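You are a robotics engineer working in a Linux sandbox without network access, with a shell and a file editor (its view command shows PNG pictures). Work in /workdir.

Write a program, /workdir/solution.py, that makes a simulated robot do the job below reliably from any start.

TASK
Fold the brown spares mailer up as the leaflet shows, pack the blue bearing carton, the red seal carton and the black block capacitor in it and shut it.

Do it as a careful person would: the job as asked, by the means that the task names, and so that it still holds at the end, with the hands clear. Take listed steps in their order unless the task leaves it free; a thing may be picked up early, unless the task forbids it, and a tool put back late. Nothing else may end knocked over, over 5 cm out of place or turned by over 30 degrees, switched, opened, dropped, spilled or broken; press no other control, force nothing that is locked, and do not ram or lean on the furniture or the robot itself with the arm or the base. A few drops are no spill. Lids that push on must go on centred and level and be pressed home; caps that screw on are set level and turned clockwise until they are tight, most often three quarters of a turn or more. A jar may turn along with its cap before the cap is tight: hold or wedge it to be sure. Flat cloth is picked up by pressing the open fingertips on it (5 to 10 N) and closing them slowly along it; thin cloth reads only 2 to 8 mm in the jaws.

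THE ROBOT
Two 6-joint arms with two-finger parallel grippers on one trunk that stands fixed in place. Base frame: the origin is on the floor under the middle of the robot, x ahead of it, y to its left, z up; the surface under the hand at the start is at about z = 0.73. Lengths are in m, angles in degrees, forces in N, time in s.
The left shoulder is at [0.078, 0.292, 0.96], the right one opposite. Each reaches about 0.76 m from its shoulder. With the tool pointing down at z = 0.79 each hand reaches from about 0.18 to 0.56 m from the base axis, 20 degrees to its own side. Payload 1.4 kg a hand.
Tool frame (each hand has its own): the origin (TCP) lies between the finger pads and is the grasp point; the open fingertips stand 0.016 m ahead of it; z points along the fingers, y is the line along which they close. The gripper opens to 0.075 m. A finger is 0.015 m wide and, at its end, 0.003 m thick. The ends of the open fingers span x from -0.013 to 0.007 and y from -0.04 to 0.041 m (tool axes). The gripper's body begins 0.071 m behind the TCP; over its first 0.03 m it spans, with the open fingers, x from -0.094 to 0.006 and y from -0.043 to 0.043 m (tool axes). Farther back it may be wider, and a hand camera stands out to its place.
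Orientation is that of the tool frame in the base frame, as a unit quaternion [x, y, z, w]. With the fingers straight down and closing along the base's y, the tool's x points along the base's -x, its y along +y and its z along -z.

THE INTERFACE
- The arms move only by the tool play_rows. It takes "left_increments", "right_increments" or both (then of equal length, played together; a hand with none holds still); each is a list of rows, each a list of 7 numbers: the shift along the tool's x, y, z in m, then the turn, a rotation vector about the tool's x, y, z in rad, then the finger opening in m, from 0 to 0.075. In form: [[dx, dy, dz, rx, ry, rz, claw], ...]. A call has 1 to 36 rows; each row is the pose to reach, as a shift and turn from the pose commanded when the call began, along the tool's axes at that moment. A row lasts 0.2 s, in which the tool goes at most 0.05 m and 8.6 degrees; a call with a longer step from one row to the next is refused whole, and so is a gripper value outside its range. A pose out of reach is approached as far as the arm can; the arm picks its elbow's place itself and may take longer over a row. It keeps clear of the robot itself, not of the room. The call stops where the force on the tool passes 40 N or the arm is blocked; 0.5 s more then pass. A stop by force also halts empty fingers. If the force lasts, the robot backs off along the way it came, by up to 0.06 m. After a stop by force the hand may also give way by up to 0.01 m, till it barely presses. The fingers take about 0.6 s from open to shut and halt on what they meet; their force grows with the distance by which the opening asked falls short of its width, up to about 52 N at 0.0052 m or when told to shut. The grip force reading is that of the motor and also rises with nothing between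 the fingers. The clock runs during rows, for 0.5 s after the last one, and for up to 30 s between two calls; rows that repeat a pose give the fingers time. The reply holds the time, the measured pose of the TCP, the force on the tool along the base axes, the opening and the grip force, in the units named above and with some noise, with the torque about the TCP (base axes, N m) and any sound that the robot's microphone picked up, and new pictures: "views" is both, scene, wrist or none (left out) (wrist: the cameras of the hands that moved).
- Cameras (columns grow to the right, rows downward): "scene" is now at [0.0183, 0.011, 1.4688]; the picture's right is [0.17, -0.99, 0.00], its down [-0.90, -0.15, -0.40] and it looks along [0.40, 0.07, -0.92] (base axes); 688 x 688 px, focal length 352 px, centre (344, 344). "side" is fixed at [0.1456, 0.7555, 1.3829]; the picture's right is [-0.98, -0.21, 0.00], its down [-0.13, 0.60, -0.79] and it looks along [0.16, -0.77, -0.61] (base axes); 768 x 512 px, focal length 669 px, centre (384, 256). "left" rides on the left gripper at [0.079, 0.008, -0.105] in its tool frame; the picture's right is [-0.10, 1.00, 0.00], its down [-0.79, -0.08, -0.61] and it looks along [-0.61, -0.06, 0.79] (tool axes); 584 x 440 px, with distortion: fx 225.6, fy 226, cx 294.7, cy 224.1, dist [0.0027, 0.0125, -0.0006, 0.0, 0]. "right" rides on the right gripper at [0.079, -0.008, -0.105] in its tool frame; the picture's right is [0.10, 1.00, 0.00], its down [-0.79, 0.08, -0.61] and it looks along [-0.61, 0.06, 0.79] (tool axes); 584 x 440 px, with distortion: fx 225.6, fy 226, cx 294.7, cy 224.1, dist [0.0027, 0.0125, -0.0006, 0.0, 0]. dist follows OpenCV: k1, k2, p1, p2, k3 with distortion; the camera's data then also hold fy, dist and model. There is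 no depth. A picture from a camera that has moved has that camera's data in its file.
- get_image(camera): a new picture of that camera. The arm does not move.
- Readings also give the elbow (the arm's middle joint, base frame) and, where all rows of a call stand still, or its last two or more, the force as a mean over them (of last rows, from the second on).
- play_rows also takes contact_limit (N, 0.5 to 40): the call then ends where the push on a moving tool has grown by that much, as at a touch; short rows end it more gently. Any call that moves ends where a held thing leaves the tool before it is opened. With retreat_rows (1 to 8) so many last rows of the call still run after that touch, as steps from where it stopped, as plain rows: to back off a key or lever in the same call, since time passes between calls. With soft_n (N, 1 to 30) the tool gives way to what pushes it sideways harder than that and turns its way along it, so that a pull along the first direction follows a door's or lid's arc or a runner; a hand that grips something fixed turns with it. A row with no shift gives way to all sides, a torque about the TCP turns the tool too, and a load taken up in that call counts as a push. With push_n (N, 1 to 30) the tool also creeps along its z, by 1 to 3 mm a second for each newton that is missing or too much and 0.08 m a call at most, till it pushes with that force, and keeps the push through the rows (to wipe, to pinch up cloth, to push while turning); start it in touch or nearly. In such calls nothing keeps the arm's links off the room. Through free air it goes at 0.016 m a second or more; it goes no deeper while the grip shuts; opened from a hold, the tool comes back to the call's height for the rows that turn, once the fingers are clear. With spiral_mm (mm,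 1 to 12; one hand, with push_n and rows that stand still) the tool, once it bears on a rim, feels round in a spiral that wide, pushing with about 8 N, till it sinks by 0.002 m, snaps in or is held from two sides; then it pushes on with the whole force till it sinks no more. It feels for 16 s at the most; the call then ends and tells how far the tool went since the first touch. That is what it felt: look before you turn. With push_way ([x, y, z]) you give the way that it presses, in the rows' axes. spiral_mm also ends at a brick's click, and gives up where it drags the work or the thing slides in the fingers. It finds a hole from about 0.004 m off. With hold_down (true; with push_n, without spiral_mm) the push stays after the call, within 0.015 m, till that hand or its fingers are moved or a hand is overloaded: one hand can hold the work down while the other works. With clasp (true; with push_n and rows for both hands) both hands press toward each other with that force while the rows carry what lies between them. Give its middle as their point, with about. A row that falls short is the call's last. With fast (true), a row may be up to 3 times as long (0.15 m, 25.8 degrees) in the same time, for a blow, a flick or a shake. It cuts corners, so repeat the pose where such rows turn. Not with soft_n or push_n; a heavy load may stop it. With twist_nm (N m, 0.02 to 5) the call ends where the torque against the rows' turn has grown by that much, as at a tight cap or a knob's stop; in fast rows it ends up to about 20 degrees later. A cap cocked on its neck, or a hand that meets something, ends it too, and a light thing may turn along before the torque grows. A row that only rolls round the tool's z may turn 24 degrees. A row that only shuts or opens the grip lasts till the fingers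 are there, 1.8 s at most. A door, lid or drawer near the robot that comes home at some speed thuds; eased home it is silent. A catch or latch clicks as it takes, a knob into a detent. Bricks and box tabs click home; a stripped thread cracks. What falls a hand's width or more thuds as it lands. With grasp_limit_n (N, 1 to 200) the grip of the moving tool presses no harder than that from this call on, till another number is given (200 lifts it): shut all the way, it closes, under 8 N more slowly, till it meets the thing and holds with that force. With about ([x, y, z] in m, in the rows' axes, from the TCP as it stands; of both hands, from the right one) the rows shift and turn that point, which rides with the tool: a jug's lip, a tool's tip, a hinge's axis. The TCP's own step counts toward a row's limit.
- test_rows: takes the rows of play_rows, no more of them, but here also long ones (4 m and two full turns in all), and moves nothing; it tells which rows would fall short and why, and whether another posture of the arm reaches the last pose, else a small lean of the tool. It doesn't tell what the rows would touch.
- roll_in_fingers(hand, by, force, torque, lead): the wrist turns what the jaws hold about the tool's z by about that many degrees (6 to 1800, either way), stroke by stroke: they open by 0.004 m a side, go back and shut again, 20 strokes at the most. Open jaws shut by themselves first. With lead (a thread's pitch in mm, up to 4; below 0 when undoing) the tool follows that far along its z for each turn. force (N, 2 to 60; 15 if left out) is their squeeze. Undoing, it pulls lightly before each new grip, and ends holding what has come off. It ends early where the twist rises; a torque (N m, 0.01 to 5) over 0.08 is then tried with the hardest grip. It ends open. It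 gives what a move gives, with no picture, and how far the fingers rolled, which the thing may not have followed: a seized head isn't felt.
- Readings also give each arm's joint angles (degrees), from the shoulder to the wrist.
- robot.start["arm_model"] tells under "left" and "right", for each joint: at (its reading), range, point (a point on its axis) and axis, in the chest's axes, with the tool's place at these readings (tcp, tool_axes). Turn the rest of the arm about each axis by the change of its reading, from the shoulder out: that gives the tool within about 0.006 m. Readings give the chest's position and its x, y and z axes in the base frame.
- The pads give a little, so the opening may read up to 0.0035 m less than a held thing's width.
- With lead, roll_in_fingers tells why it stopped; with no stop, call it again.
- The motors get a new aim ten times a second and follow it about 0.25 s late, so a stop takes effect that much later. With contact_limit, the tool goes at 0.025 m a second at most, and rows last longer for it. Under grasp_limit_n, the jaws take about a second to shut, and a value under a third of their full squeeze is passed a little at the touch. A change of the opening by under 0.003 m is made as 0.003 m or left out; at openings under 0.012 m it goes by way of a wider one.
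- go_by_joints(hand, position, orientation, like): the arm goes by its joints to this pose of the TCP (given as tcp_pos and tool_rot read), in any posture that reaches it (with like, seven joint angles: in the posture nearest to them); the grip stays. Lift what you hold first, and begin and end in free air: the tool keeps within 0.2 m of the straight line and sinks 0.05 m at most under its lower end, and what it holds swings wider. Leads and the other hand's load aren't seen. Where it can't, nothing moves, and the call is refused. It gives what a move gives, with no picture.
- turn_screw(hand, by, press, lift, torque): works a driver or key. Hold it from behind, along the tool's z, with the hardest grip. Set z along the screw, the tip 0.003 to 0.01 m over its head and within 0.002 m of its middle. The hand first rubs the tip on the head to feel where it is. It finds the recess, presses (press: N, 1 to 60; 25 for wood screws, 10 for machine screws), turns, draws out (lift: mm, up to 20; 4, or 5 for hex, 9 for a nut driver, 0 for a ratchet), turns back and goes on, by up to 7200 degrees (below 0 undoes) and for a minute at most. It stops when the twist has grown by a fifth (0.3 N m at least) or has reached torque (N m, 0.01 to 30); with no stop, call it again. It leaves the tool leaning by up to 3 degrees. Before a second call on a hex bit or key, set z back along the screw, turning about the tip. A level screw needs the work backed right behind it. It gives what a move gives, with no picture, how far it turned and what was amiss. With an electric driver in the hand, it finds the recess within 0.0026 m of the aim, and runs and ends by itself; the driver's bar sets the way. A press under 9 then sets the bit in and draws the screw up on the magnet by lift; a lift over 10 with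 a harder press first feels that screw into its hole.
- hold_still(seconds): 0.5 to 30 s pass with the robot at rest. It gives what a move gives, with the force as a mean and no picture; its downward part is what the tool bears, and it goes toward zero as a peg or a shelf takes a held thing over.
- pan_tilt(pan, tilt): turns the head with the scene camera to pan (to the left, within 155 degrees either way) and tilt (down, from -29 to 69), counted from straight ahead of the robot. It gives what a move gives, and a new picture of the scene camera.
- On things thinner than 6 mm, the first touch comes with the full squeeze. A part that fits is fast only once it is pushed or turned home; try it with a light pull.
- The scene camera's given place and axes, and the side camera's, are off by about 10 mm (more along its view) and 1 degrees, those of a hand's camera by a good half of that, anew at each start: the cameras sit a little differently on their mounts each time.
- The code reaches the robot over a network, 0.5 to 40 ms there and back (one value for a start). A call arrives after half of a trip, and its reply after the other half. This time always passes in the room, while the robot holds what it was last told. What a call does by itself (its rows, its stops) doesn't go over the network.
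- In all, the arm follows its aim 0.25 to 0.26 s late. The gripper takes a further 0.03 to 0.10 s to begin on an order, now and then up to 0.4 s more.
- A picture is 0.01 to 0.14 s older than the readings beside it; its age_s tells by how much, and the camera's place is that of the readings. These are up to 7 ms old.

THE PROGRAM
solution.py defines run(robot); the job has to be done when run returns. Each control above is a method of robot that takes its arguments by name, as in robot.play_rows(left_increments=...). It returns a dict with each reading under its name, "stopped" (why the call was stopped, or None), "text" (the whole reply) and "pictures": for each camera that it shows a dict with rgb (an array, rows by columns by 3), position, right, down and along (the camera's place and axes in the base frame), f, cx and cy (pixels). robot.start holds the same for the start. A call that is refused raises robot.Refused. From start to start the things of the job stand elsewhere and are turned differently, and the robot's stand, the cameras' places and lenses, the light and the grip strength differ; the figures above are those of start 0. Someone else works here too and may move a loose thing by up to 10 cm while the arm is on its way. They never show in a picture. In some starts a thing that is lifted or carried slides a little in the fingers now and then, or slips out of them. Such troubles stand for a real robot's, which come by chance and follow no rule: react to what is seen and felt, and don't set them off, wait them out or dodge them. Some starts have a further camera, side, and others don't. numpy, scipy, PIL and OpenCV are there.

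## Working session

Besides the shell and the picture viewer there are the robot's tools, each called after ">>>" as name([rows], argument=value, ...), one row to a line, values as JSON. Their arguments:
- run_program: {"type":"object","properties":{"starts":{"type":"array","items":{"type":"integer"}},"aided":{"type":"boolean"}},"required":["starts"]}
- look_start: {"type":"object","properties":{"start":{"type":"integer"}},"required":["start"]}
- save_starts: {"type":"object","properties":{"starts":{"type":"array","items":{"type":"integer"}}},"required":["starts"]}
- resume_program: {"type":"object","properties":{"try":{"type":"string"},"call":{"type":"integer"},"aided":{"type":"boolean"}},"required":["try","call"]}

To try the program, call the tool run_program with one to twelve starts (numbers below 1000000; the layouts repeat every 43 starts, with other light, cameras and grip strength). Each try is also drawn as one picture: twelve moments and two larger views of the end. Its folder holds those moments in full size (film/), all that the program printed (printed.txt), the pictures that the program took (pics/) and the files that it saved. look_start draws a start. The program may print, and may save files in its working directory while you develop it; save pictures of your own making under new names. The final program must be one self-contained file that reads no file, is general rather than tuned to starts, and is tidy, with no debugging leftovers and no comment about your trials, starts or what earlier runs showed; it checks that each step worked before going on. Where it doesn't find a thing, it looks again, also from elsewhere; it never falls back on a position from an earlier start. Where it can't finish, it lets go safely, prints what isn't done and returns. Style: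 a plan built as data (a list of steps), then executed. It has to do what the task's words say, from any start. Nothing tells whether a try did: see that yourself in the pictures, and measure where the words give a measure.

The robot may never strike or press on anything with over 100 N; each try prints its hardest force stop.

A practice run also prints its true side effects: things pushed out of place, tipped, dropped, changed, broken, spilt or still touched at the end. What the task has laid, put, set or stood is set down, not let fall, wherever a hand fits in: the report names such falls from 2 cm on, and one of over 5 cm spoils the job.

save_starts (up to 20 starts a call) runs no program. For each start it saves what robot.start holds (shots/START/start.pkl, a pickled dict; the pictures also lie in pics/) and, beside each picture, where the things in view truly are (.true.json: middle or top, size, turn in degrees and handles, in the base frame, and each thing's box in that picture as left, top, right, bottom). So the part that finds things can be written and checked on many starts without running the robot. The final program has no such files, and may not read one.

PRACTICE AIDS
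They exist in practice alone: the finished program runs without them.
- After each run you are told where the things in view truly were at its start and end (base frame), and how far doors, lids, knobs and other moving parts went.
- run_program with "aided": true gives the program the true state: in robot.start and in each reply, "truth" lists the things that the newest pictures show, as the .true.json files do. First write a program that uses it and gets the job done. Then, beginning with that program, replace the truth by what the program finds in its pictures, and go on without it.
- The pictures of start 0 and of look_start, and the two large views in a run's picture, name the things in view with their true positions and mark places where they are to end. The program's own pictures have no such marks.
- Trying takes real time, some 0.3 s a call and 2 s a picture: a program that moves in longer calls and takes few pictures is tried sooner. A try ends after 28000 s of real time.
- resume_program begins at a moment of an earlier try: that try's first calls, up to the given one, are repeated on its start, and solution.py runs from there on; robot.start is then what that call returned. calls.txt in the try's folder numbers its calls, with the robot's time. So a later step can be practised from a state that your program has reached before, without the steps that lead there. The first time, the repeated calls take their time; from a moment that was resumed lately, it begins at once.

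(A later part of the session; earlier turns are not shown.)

View /workdir/runs/084_start5/film.png

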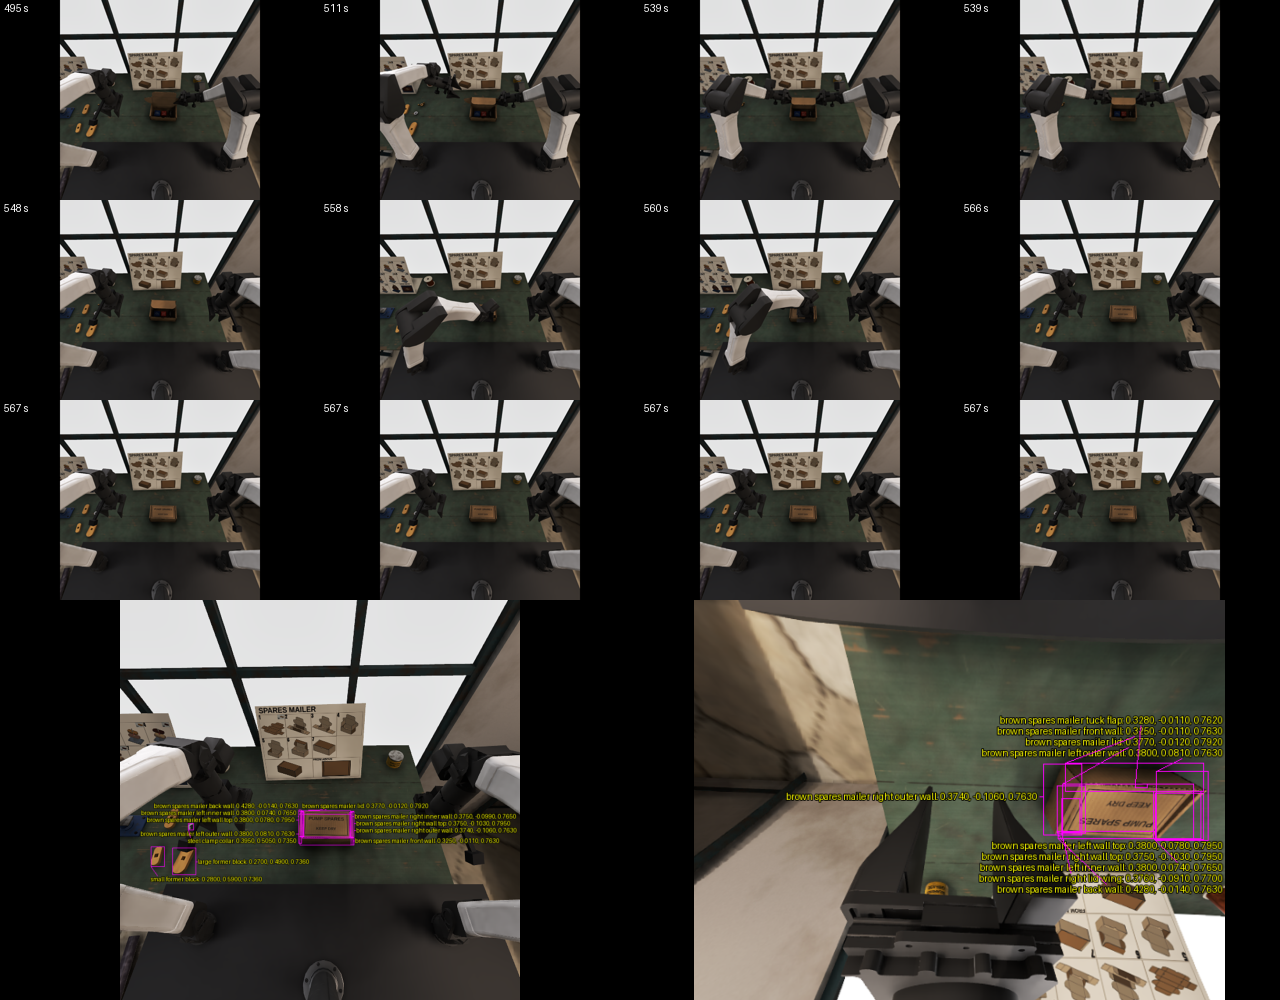

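```bash
cd /workdir && cat src/b_model.py src/c_vision.py; ls runs/084_start5 runs/084_start5/pics | head -60
```

```text
# ---------------------------------------------------------------- the mailer

CARD = 3.0
HALF_WIDTH, HALF_DEPTH, WALL_TOP = 93.3, 51.6, 64.5
LID_HINGE, LID_HALF, LID_END = 114.5, 82.2, 214.0
EAR_HINGE = 90.0
CREASE_STIFFNESS = 1.43


class Panel:
    """A stiff part of the blank: its outline as it lies flat, and the crease that it hangs on."""

    def __init__(self, outline, parent=None, hinge=(0, 0), axis=(0, 0)):
        self.parent, self.hinge, self.axis = parent, np.array([*hinge, 0.0]), np.array([*axis, 0.0])
        self.outline = np.array(outline, float)
        self.solid = Solid([(x, y, z) for x, y in outline for z in (-CARD / 2, CARD / 2)])
        self.width = np.ptp(self.outline @ self.axis[:2])
        rim = []
        for a, b in zip(self.outline, np.roll(self.outline, -1, axis=0)):
            count, along = int(round(norm(b - a) / 7)), unit(b - a)
            out = np.array([along[1], -along[0]])
            out *= np.sign(out @ (a - self.outline.mean(0)))
            rim += [(*(a + (b - a) * (i + 0.5) / count), 0, *along, 0, *out, 0) for i in range(count)]
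        self.rim = np.array(rim).reshape(-1, 3, 3)


def oblong(x0, x1, y0, y1):
    return [(x0, y0), (x1, y0), (x1, y1), (x0, y1)]


def make_panels():
    ear = ((90, 54), (137, 55), (137, 97), (112, 110), (90, 111))
    wing = ((82.2, 115.4), (103, 122.6), (122, 138.4), (135.7, 159), (135.7, 187), (82.2, 207))
    tuck = ((77.7, 214), (77.7, 249), (71.6, 264), (56.5, 270))
    inner = ((163.1, -48.5), (223, -45.7), (223, 45.7), (163.1, 48.5))
    panels = {"base": Panel(oblong(-HALF_WIDTH, HALF_WIDTH, -HALF_DEPTH, HALF_DEPTH))}
    for wall, end in (("front", -1), ("back", 1)):
        panels[wall] = Panel(oblong(-90, 90, end * HALF_DEPTH, end * LID_HINGE), "base", (0, end * HALF_DEPTH), (end, 0))
    panels["lid"] = Panel(oblong(-LID_HALF, LID_HALF, LID_HINGE, LID_END), "back", (0, LID_HINGE), (1, 0))
    panels["tuck"] = Panel(list(tuck) + [(-x, y) for x, y in tuck[::-1]], "lid", (0, LID_END), (1, 0))
    for side in SIDES:
        for name, outline, parent, hinge in (
                ("front ear", [(x, -y - (y > 100)) for x, y in ear], "front", EAR_HINGE),
                ("back ear", ear, "back", EAR_HINGE),
                ("wing", wing, "lid", LID_HALF),
                ("outer", oblong(HALF_WIDTH, 156.3, -52.6, 52.6), "base", HALF_WIDTH),
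                ("top", oblong(156.3, 163.1, -49, 49), ("outer", side), 156.3),
                ("inner", inner, ("top", side), 163.1)):
            panels[name, side] = Panel([(side * x, y) for x, y in outline], parent, (side * hinge, 0), (0, -side))
    return panels


PANELS = make_panels()


def unfold(angles, names=PANELS):
    """Where the panels are in the mailer's frame, given the angles of the creases."""
    poses = {None: shift(z=CARD / 2)}

    def place(name):
        if name not in poses:
            panel = PANELS[name]
            poses[name] = place(panel.parent) @ about(turn(angles.get(name, 0) * panel.axis), panel.hinge)
        return poses[name]

    return {name: place(name) for name in names}


def panel_pose(name, angles):
    return unfold(angles, [name])[name]


def spot(name, angles, point):
    """Where a point of the flat blank has got to."""
    return apply(panel_pose(name, angles), point)


def effort(name, angles, point, rest=0):
    """The force at a point of a panel that holds it against its crease's spring."""
    panel, angle = PANELS[name], angles[name]
    lever = norm(cross(panel.axis, np.array([*point, 0]) - panel.hinge))
    strain = max(0, angle - max(rest, 0.56 * (angle - 14.5)))
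    return panel_pose(name, angles)[:3, 2] * CREASE_STIFFNESS * panel.width * np.radians(strain) / lever


# ---------------------------------------------------------------- pictures

class View:
    """A picture, its camera's pose and the bodies that may stand in its way."""

    def __init__(self, picture):
        self.rgb = cv2.GaussianBlur(np.asarray(picture["rgb"], np.float32), (0, 0), 0.6)
        self.given = pose(np.column_stack([picture[k] for k in ("right", "down", "along")]),
                          np.multiply(picture["position"], 1000))
        self.given[:3, :3] = Rotation.from_matrix(self.given[:3, :3]).as_matrix()
        self.pose = self.given
        self.focal = np.array([picture["f"], picture.get("fy", picture["f"])])
        self.centre = np.array([picture["cx"], picture["cy"]]) - 0.5
        self.dist = np.array(picture.get("dist", np.zeros(5)), float)
        self.blockers = []
        self.bench = self.card = np.zeros(2)

    def project(self, points, camera=None):
        p = apply(inv(self.pose if camera is None else camera), points)
        xy = np.clip(p[:, :2] / np.maximum(p[:, 2:], 1e-3), -3, 3)
        k1, k2, p1, p2, k3 = self.dist
        x, y = xy.T
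        r2 = x * x + y * y
        xy = xy * (1 + r2 * (k1 + r2 * (k2 + r2 * k3)))[:, None]
        xy += np.column_stack([2 * p1 * x * y + p2 * (r2 + 2 * x * x), p1 * (r2 + 2 * y * y) + 2 * p2 * x * y])
        return xy * self.focal + self.centre

    def rays(self, pixels):
        xy = cv2.undistortPoints(((np.asarray(pixels, float) - self.centre) / self.focal).reshape(-1, 1, 2),
                                 np.eye(3), self.dist).reshape(-1, 2)
        return unit(np.column_stack([xy, np.ones(len(xy))])) @ self.pose[:3, :3].T

    def holds(self, pixels, border=3):
        return ((pixels > border) & (pixels < np.array(self.rgb.shape[1::-1]) - 1 - border)).all(-1)

    def colours(self, pixels):
        pixels = np.asarray(pixels, np.float32)
        rows = pixels.reshape(len(pixels), -1, 2)
        return cv2.remap(self.rgb, rows, None, cv2.INTER_LINEAR, borderMode=cv2.BORDER_REPLICATE).reshape(*pixels.shape[:-1], 3)

    def hidden(self, points, margin=6.0):
        """Which points the robot hides, or nearly."""
        eye = self.pose[:3, 3]
        far = norm(points - eye, axis=1)
        rays, near = (points - eye) / far[:, None], np.full(len(points), np.inf)
        for solid, T in self.blockers:
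            near = np.minimum(near, solid.hit(T, eye, rays, margin))
        return near < far

    def plan(self, grid):
        """The colours at a grid of points, and which of the points are in sight."""
        pixels = self.project(grid.reshape(-1, 3)).reshape(*grid.shape[:2], 2)
        coarse = grid[1::3, 1::3]
        covered = self.hidden(coarse.reshape(-1, 3)).reshape(coarse.shape[:2])
        covered = cv2.resize(covered.astype(np.float32), grid.shape[1::-1]) > 0.1
        ahead = (grid - self.pose[:3, 3]) @ self.pose[:3, 2] > 20
        return self.colours(pixels), self.holds(pixels) & ahead & ~covered

    def cardness(self, colours):
        """How much like the mailer's card colours are, from 0 to 1."""
        red, blue = np.moveaxis(hue(colours) - self.card, -1, 0)
        return np.exp(-(np.where(red < 0, red / 0.16, red / 0.3) ** 2 + np.where(blue < 0, blue / 0.26, blue / 0.4) ** 2) ** 2)

    def benchness(self, colours):
        """How much like the bench top colours are, from 0 to 1."""
        red, blue = np.moveaxis(hue(colours) - self.bench, -1, 0)
        return rise(-red, -0.17, -0.05) * rise(blue, -0.16, -0.06)


def rise(values, low, high):
    return np.clip((values - low) / (high - low), 0, 1)


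def hue(colours):
    """The logarithms of red over green and of green over blue."""
    logs = np.log(colours + 4)
    return logs[..., :2] - logs[..., 1:]


def first_panel(frame, angles, eye, rays):
    """The distance to the mailer along each ray, and the number of the panel that is met."""
    far = np.array([PANELS[name].solid.hit(frame @ T, eye, rays) for name, T in unfold(angles).items()])
    return far.min(0), far.argmin(0)


class Outline:
    """The points on the rims of the mailer's panels that a view should show as edges."""

    def __init__(self, view, frame, angles):
        eye, poses = view.pose[:3, 3], unfold(angles)
        owner = np.concatenate([np.full(len(p.rim), i) for i, p in enumerate(PANELS.values())])
        rim = np.concatenate([p.rim for p in PANELS.values()])
        T = np.array([frame @ P for P in poses.values()])[owner]
        local, along, out = (np.einsum("nij,nj->ni", T[:, :3, :3], rim[:, k]) for k in range(3))
        facing = np.einsum("ni,ni->n", unit(eye - local - T[:, :3, 3]), T[:, :3, 2])
        flat = rim[:, 0] + np.sign(facing)[:, None] * UP * CARD / 2
        points = np.einsum("nij,nj->ni", T[:, :3, :3], flat) + T[:, :3, 3]
        pixels = view.project(points)
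        normals = unit(view.project(points + along) - pixels) @ np.array([[0, 1], [-1, 0]])
        normals *= np.sign(np.einsum("ni,ni->n", normals, view.project(points + out) - pixels))[:, None]
        keep = np.flatnonzero(view.holds(pixels) & (np.abs(facing) > 0.15) & ((points - eye) @ view.pose[:3, 2] > 30))
        keep = keep[~view.hidden(points[keep])]
        crease = np.zeros(0, bool)
        if len(keep):
            far = norm(points[keep] - eye, axis=1)
            step = np.maximum(2, 5 * view.focal[0] / far)[:, None] * normals[keep]
            inside, own = first_panel(frame, angles, eye, view.rays(pixels[keep] - step))
            beyond, other = first_panel(frame, angles, eye, view.rays(pixels[keep] + step))
            faces = np.array([(frame @ P)[:3, 2] for P in poses.values()])
            level = np.abs(np.einsum("ni,ni->n", faces[own], faces[other])) > 0.94
            crease = np.isfinite(beyond)
            shown = (own == owner[keep]) & np.isfinite(inside) & ~(crease & (level | (beyond < far - 25)))
            keep, crease = keep[shown], crease[shown]
        self.owner, self.flat, self.pixels, self.normals = owner[keep], flat[keep], pixels[keep], normals[keep]
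        self.on_card = crease

    def points(self, poses):
        T = poses[self.owner]
        return np.einsum("nij,nj->ni", T[:, :3, :3], self.flat) + T[:, :3, 3]

    def responses(self, view, reach):
        """Offsets along the normals, and how much like the expected edge the picture is at each."""
        offsets = np.arange(-reach - 2, reach + 2.25, 0.5)
        line = self.pixels[:, None] + offsets[None, :, None] * self.normals[:, None]
        sideways = (self.normals @ np.array([[0, 1], [-1, 0]]))[:, None]
        colours = sum(view.colours(line + k * sideways) for k in (-1, 0, 1)) / 3
        card, red = view.cardness(colours), colours[..., 0]
        inner, outer = card[:, :-8], card[:, 8:]
        step = (red[:, 2:-6] - red[:, 6:-2]) / (np.maximum(red[:, :-8], red[:, 8:]).max(1, keepdims=True) + 10)
        rim = np.maximum(step, -0.5 * step) * inner * (1 - 0.8 * outer)
        return offsets[4:-4], np.where(self.on_card[:, None], np.abs(step) * inner * outer, rim), np.abs(step)

    def search(self, view, reach):
        """Where the picture has each edge, and how sure that is."""
        offsets, score, slope = self.responses(view, reach)
        peak = (slope[:, 1:-1] >= slope[:, :-2]) & (slope[:, 1:-1] >= slope[:, 2:])
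        score = score[:, 1:-1] * peak
        best = (score * np.exp(-0.5 * (offsets[1:-1] / reach) ** 2)).argmax(1)
        rows = np.arange(len(best))
        a, b, c = (slope[rows, best + k] for k in range(3))
        found = offsets[best + 1] + 0.25 * np.clip((c - a) / (2 * b - a - c + 1e-6), -1, 1)
        return self.pixels + found[:, None] * self.normals, np.clip(score[rows, best] / 0.15, 0, 1)


def gauss_newton(misses, v, weigh):
    """One robust least-squares step; weigh(miss, round) gives the weight of each miss."""
    miss = misses(v)
    slopes = np.column_stack([(misses(v + 0.05 * e) - miss) / 0.05 for e in np.eye(len(v))])
    step = np.zeros(len(v))
    for part in np.linspace(0, 1, 6):
        weights = weigh(miss + slopes @ step, part)
        normal = slopes.T * weights @ slopes
        step = -np.linalg.solve(normal, slopes.T @ (weights * miss))
    return v + step, weights, inv(normal)


class EdgeFit:
    """Fits the mailer to the edges in some views.  place(v) gives the mailer's frame and crease
    angles for the unknowns v, which lie within about `spread` of zero."""

    def __init__(self, views, place, spread, reaches):
        self.v, count = np.zeros(len(spread)), len(spread)
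        for reach in reaches:
            self.outlines = [Outline(view, *place(self.v)) for view in views]
            seen = [(view, outline, *outline.search(view, reach))
                    for view, outline in zip(views, self.outlines) if len(outline.owner)]
            sure = np.concatenate([[]] + [s[3] for s in seen])

            def misses(v):
                frame, angles = place(v)
                poses = np.array([frame @ P for P in unfold(angles).values()])
                return np.concatenate([v / spread] + [((view.project(outline.points(poses)) - found) * outline.normals).sum(1)
                                                      for view, outline, found, _ in seen])

            def weigh(miss, part):
                return np.r_[np.ones(count), sure / (1 + (miss[count:] * 4 ** part / reach) ** 2) ** 2]

            self.v, weights, self.covariance = gauss_newton(misses, self.v, weigh)
        self.weights, self.owner = weights[count:], np.concatenate([o.owner for o in self.outlines])
        self.support = self.weights.sum()
        self.share = self.support / max(len(self.weights), 1)
        self.frame, self.angles = place(self.v)


def likeliest(views, frame, angles, name, choices):
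    """The angle of a crease, out of some choices, with which the mailer's silhouette best covers what looks like card."""
    scores = np.zeros(len(choices))
    for view in views:
        pixels = np.mgrid[3:view.rgb.shape[1]:5, 3:view.rgb.shape[0]:5].reshape(2, -1).T
        eye, rays = view.pose[:3, 3], view.rays(pixels)
        near = Solid(block((-240, 240), (-130, 280), (0, 240))).hit(frame, eye, rays) < np.inf
        if near.any():
            pixels, rays = pixels[near], rays[near]
            card = (view.cardness(view.colours(pixels)) - 0.5) * ~view.hidden(eye + rays * norm(frame[:3, 3] - eye))
            scores += [card[first_panel(frame, {**angles, name: angle}, eye, rays)[0] < np.inf].sum() for angle in choices]
    return choices[scores.argmax()]


def locate(views, frame, angles, creases):
    """The mailer's frame and crease angles as the views show them; creases tells how far each may be off."""
    def place(v):
        return frame @ nudge((v[0], v[1], 0, 0, 0, v[2])), {**angles, **{name: angles[name] + d for name, d in zip(creases, v[3:])}}

    fit = EdgeFit(views, place, (8, 8, 3, *creases.values()), (12, 9, 6, 4, 4))
    return fit.frame, fit.angles
runs/084_start5:
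calls.txt
film
film.png
log.pkl
look_386.pkl
look_416.pkl
look_427.pkl
look_430.pkl
look_433.pkl
pics
printed.txt
solution.py
state_23.pkl
state_24.pkl
state_25.pkl
state_26.pkl
state_27.pkl
state_28.pkl
state_end.pkl

runs/084_start5/pics:
418_right.json
418_right.png
429_scene.json
429_scene.png
430_left.json
430_left.png
431_right.json
431_right.png
460_scene.json
460_scene.png
461_left.json
461_left.png
462_right.json
462_right.png
466_scene.json
466_scene.png
468_scene.json
468_scene.png
471_scene.json
471_scene.png
472_left.json
472_left.png
473_right.json
473_right.png
474_scene.json
474_scene.png
475_left.json
475_left.png
476_right.json
476_right.png
477_scene.json
477_scene.png
478_left.json
478_left.png
479_right.json
479_right.png
```

```bash
cd /workdir && cat tools/off.py && cat src/d_find.py
```

```text
import glob,sys,json,time
_src='\n\n'.join(open(f).read() for f in sorted(glob.glob('/workdir/src/*.py')))+open('/workdir/dev/hook.py').read()
exec(compile(_src,'src','exec'))
def overlay(v,fit=None,S=2,crop=None,k=0):
    im=cv2.resize(((v.rgb/255.)**.7*255).astype('uint8'),None,fx=S,fy=S,interpolation=cv2.INTER_CUBIC)
    if fit:
        o=fit.outlines[k]; w=fit.weights[sum(len(x.owner) for x in fit.outlines[:k]):]
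        for p,k,c in zip(o.pixels,w,o.on_card): cv2.circle(im,tuple(int(x) for x in np.round(((p+.5)*S-.5)*8)),8,((0,255,255) if c else (0,255,0)) if k>.3 else (255,0,0),-1,shift=3)
    if crop: im=im[int(crop[1]*S):int(crop[3]*S),int(crop[0]*S):int(crop[2]*S)]
    return im
def save(ims,cols,fn='/tmp/a.png'):
    ims=list(ims); h=max(i.shape[0] for i in ims); w=max(i.shape[1] for i in ims); ims=[np.pad(i,((0,h-i.shape[0]),(0,w-i.shape[1]),(0,0))) for i in ims]; ims+=[ims[0]*0]*(-len(ims)%cols)
    cv2.imwrite(fn,np.vstack([np.hstack(ims[k:k+cols]) for k in range(0,len(ims),cols)])[...,::-1])
def job_of(run,step='end'): return undump(f'/workdir/runs/{run}/state_{step if step=="end" else "%02d"%step}.pkl')[0]
def looks(run): return [(int(f[-7:-4]),undump(f)) for f in sorted(glob.glob(f'/workdir/runs/{run}/look_*.pkl'))]
def gaps(job,side,T,opening,angles,skip=(),lim=6):
    """near panels: signed gap of panel points to the arm's solids"""
    out={}
    for n,P in unfold(angles).items():
        if n in skip: continue
        p=PANELS[n]; xs=np.mgrid[p.outline[:,0].min():p.outline[:,0].max()+1:3,p.outline[:,1].min():p.outline[:,1].max()+1:3].reshape(2,-1).T
        xs=np.c_[xs,np.zeros(len(xs))]; xs=xs[(xs@p.solid.planes[:,:3].T+p.solid.planes[:,3]).max(1)<=0.01]; xs=np.vstack([xs,p.rim[:,0]])
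        pts=apply(job.frame@P,xs); g=[s.gap(Q,pts)-1.5 for s,Q in arm_solids(side,T,opening)]
        if min(g)<lim: out[short(n)]=(round(min(g)),int(np.argmin(g)))
    return out
def logof(run): return pickle.load(open(f'/workdir/runs/{run}/log.pkl','rb'))
def dense(n,step=4):
    p=PANELS[n]; xs=np.mgrid[p.outline[:,0].min():p.outline[:,0].max()+1:step,p.outline[:,1].min():p.outline[:,1].max()+1:step].reshape(2,-1).T
    xs=np.c_[xs,np.zeros(len(xs))]; xs=xs[(xs@p.solid.planes[:,:3].T+p.solid.planes[:,3]).max(1)<=0.01]; return np.vstack([xs,p.rim[:,0]])
DENSE={n:dense(n,8) for n in PANELS}
def cloud(angles,names,frame=WORK): return np.vstack([apply(frame@P,DENSE[n]) for n,P in unfold(angles,names).items()])
def clear(side,T,opening,pts,skip=()): return min(s.gap(Q,pts) for i,(s,Q) in enumerate(arm_solids(side,T,opening)[:12]) if i not in skip)-1.5
def floor_gap(side,T,opening,skip=(0,3)): return min(apply(Q,s.corners)[:,2].min() for i,(s,Q) in enumerate(arm_solids(side,T,opening)[:12]) if i not in skip)-BENCH
def show(run,a,b,step):
    j=job_of(run,step); F=j.frame
    for n,nm,kw,r in logof(run):
        if nm=='play_rows' and a<=n<=b:
            j.arms.reply=r; o=f'{n} '
            for g in SIDES:
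                if HAND[g]+'_increments' in kw: o+=f"{HAND[g][0]}{np.round(apply(inv(F),apply(j.arms.tool(g),TIP))).astype(int).tolist()} o{j.arms.opening(g):.1f} g{j.arms.squeeze(g):.0f} F{np.round(F[:3,:3].T@j.arms.force(g)).astype(int).tolist()} "
            print(o.replace(', ',','))
def wshow(run,a,b,step):
    j=job_of(run,step)
    for n,nm,kw,r in logof(run):
        if nm=='play_rows' and a<=n<=b:
            j.arms.reply=r; o=f'{n} '
            for g in SIDES:
                if HAND[g]+'_increments' in kw: o+=f"{HAND[g][0]}{np.round(apply(j.arms.tool(g),TIP)-(0,0,BENCH)).astype(int).tolist()} o{j.arms.opening(g):.1f} g{j.arms.squeeze(g):.0f} F{np.round(j.arms.force(g)).astype(int).tolist()} "
            print(o.replace(', ',','))
def view_of(run,pic,step='end',opening=62):
    j=job_of(run,step); d=json.load(open(f'/workdir/runs/{run}/pics/{pic}.json')); d['rgb']=cv2.imread(f'/workdir/runs/{run}/pics/{pic}.png')[...,::-1]
    v=View(d); side=LEFT if 'left' in pic else RIGHT; o=[w for w in looks(run)[0][1]['views'] if w.camera==side][0]
    v.camera=side; v.reading=v.given@inv(inv(o.reading)@o.given); c=j.arms.calibration; v.pose=c.camera(side,v.given,v.reading)
    v.blockers=[(BEAM,np.eye(4))]+arm_solids(side,c.true_tool(side,v.reading),opening,False); v.bench,v.card=j.arms.hues[side]; return v
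# ---------------------------------------------------------------- finding things on the bench

class Plan:
    """A level grid over the bench: rows go along x, columns along y."""

    def __init__(self, xs, ys, step, height=0.0):
        self.step, self.origin = step, np.array([xs[0], ys[0]])
        self.x, self.y = np.meshgrid(np.arange(*xs, step), np.arange(*ys, step), indexing="ij")
        self.grid, self.shape = np.stack([self.x, self.y, np.full(self.x.shape, BENCH + height)], -1), self.x.shape

    def cells(self, points):
        return (np.asarray(points)[..., :2] - self.origin) / self.step

    def mask(self, polygons, grown=0):
        mask = np.zeros(self.shape, np.uint8)
        for polygon in polygons:
            cv2.fillConvexPoly(mask, np.round(self.cells(polygon)[:, ::-1] * 16).astype(np.int32), 1, shift=4)
        return self.distance(mask) <= grown

    def distance(self, mask):
        return np.minimum(cv2.distanceTransform((mask == 0).astype(np.uint8), cv2.DIST_L2, 5), 1e4) * self.step

    def read(self, image, points):
        cells = np.clip(np.round(self.cells(points)).astype(int), 0, np.array(self.shape) - 1)
        return image[cells[..., 0], cells[..., 1]]

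    def match(self, thing, ground, shown, polygons, ring):
        """How much the inside of a shape looks like the thing and a ring round it like the ground."""
        half = (np.abs(np.vstack(polygons)[:, :2]).max() + ring) // self.step + 1
        stamp = Plan(*[(-half * self.step, (half + 0.5) * self.step)] * 2, self.step)
        inside = stamp.mask(polygons)

        def mean(like, kernel):
            kernel = (kernel / kernel.sum()).astype(np.float32)
            total, weight = (cv2.filter2D(image.astype(np.float32), -1, kernel, borderType=cv2.BORDER_CONSTANT)
                             for image in (like * shown, shown))
            return total / np.maximum(weight, 0.75)

        return mean(thing, inside) + mean(ground, stamp.mask(polygons, ring) & ~inside) - 1

    def best(self, thing, ground, shown, shape_at, yaws, ring, allowed=True):
        """The score and pose of the best match of a shape that may be turned by any of the yaws."""
        found = []
        for yaw in yaws:
            scores = np.where(allowed, self.match(thing, ground, shown, shape_at(yaw), ring), -1)
            found.append((scores.max(), on_bench(self.x.flat[scores.argmax()], self.y.flat[scores.argmax()], yaw)))
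        return max(found, key=lambda pair: pair[0])


def whole_bench(step, height=0.0):
    return Plan((40, 860), (-620, 640), step, height)


def footprint(frame):
    return [apply(frame, np.pad(panel.outline, ((0, 0), (0, 1)))) for panel in PANELS.values()]


def shadow(solid, T, view, height=0):
    """The outline that a body has for a camera, in a plane at a height over the bench."""
    eye, corners = view.pose[:3, 3], apply(T, solid.corners)
    flat = (eye + (corners - eye) * ((BENCH + height - eye[2]) / (corners[:, 2:] - eye[2])))[:, :2]
    return flat[ConvexHull(flat).vertices]


def greenest(hues):
    """The middle of the greenest cluster of hues, which is the bench's."""
    return np.median(hues[np.abs(hues[:, 0] - np.percentile(hues[:, 0], 18)) < 0.09], axis=0)


def guess_hues(view):
    """The hues of bench and card, roughly, before it is known where the blank lies."""
    colours, shown = view.plan(Plan((330, 600), (-320, 450), 6).grid)
    bench = greenest(hue(colours[shown] if shown.sum() > 50 else colours.reshape(-1, 3)))
    return bench, bench + (0.35, 0.16)


def measure_hues(views, frame):
    """The hues of bench and card in views of a flat blank whose place is known."""
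    plan = Plan(*[(c - 300, c + 300) for c in frame[:2, 3]], 6)
    outside = plan.distance(plan.mask(footprint(frame)))
    inside = plan.distance(outside > 0) > 10
    looks = [view.plan(plan.grid) for view in views]
    around, card = (np.vstack([hue(colours[shown & where]) for colours, shown in looks])
                    for where in ((outside > 15) & (outside < 70), inside))
    return greenest(around), np.median(card, axis=0)


def find_blank(view):
    """Where the flat blank lies, or None."""
    plan = whole_bench(5, CARD)
    colours, shown = view.plan(plan.grid)
    like = view.cardness(colours)
    _, frame = plan.best(like, 1 - like, shown, lambda yaw: footprint(pose(rz(yaw))), range(-180, 180, 5), 25)
    camera, fit = sight_blank(view, frame)
    if fit.share < 0.4 or fit.support < 30:
        return None
    return on_bench(*fit.frame[:2, 3], yaw_of(fit.frame))


def follow(view, frame, angles):
    """Where the mailer is by its silhouette, if that is clearly not where it was."""
    plan = whole_bench(5)
    colours, shown = view.plan(plan.grid)
    like = view.cardness(colours)

    def best(near, radius, turns):
        def shapes(yaw):
            return [shadow(PANELS[name].solid, on_bench(*near[:2, 3], yaw) @ P, view) - near[:2, 3] for name, P in unfold(angles).items()]

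        within = np.hypot(plan.x - near[0, 3], plan.y - near[1, 3]) <= radius
        return plan.best(like, 1 - like, shown, shapes, yaw_of(near) + np.array(turns), 20, within)

    score, seen = best(best(frame, 150, range(-48, 49, 8))[1], 25, range(-8, 9, 2))
    return seen if score > max(best(frame, 8, (-3, 0, 3))[0] + 0.06, 0.6) else frame


def sight_blank(view, frame, search=0):
    """The camera pose from which a flat blank at `frame` would look as it does in the view."""
    camera, outline = view.pose, Outline(view, frame, {})
    if search and len(outline.owner):
        moves = np.mgrid[-search:search + 1:4, -search:search + 1:4].reshape(2, -1).T
        inside, outside = (view.cardness(view.colours(outline.pixels + way * outline.normals + moves[:, None])) for way in (-6, 6))
        right, down = np.degrees(moves[(inside - outside).mean(1).argmax()] / view.focal) * 0.8
        camera = camera @ nudge((0, 0, 0, down, -right, 0))
    fit = EdgeFit([view], lambda v: (view.pose @ inv(camera @ nudge(v)) @ frame, {}), (12, 12, 12, 3, 3, 3),
                  (20, 16, 12, 8, 5, 4, 3) if search else (8, 5, 4, 3, 3))
    return camera @ nudge(fit.v), fit


class Part:
    """One of the things to pack: its size (it is held across the first), and its place in the box."""

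    def __init__(self, name, side, size, slot, lean, likeness):
        self.name, self.side, self.size, self.slot, self.lean, self.likeness = name, side, size, slot, lean, likeness
        self.solid = Solid(block((-size[0] / 2, size[0] / 2), (-size[1] / 2, size[1] / 2), (0, size[2])))
        self.period = 90 if size[0] == size[1] else 180

    def footprint(self, frame):
        return apply(frame, self.solid.corners[[0, 2, 6, 4]])

    def match(self, view, plan, around, yaws, allowed):
        colours, shown = view.plan(plan.grid)
        like = self.likeness(*np.moveaxis(hue(colours) - view.bench, -1, 0))
        ground = np.maximum(view.benchness(colours), 0.7 * np.maximum(view.cardness(colours), 1 - like))
        return plan.best(like, ground, shown, lambda yaw: [shadow(self.solid, around @ pose(rz(yaw)), view, self.size[2]) - around[:2, 3]],
                         yaws, 9, allowed)

    def find_near(self, view, frame, radius, step):
        """The score and pose of the part within a radius of where it is thought to be."""
        x, y = frame[:2, 3]
        half = radius + 60
        plan = Plan((x - half, x + half), (y - half, y + half), step, self.size[2])
        near = np.hypot(plan.x - x, plan.y - y) <= radius
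        return self.match(view, plan, on_bench(x, y, 0), np.arange(0, self.period, 2.5 * step), near)

    def find(self, view):
        """The score and pose of the part anywhere within its hand's reach."""
        plan = whole_bench(4, self.size[2] / 2)
        within = norm((plan.grid - shoulder(self.side))[..., :2], axis=-1) < 730
        _, frame = self.match(view, plan, on_bench(*view.pose[:2, 3], 0), range(0, self.period, 30), within)
        return self.find_near(view, frame, 14, 2)

    def search(self, views):
        """The score and pose of the part, where the views have their say on each other's best guesses."""
        guesses = [self.find(view)[1] for view in views]
        checks = [[self.find_near(view, guess, 14, 2) for view in views] for guess in guesses]
        return max(max(checks, key=lambda check: sum(max(score, 0) ** 2 for score, _ in check)), key=lambda pair: pair[0])


def greyness(red, blue):
    return rise(-np.hypot(red - 0.15, blue + 0.17), -0.17, -0.09)


def blueness(red, blue):
    return np.maximum(rise(-blue, 0.25, 0.38), 0.3 * greyness(red, blue))


def redness(red, blue):
    return np.maximum(rise(red, 0.25, 0.4) * rise(0.1 * red - blue, 0, 0.1), 0.3 * greyness(red, blue))


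BLUE = Part("blue bearing carton", LEFT, (44, 44, 17), -44, 7, blueness)
RED = Part("red seal carton", LEFT, (38, 38, 20), 6, 0, redness)
BLACK = Part("black block capacitor", RIGHT, (32, 48, 19), 50, -7, greyness)
PARTS = (BLUE, RED, BLACK)
```

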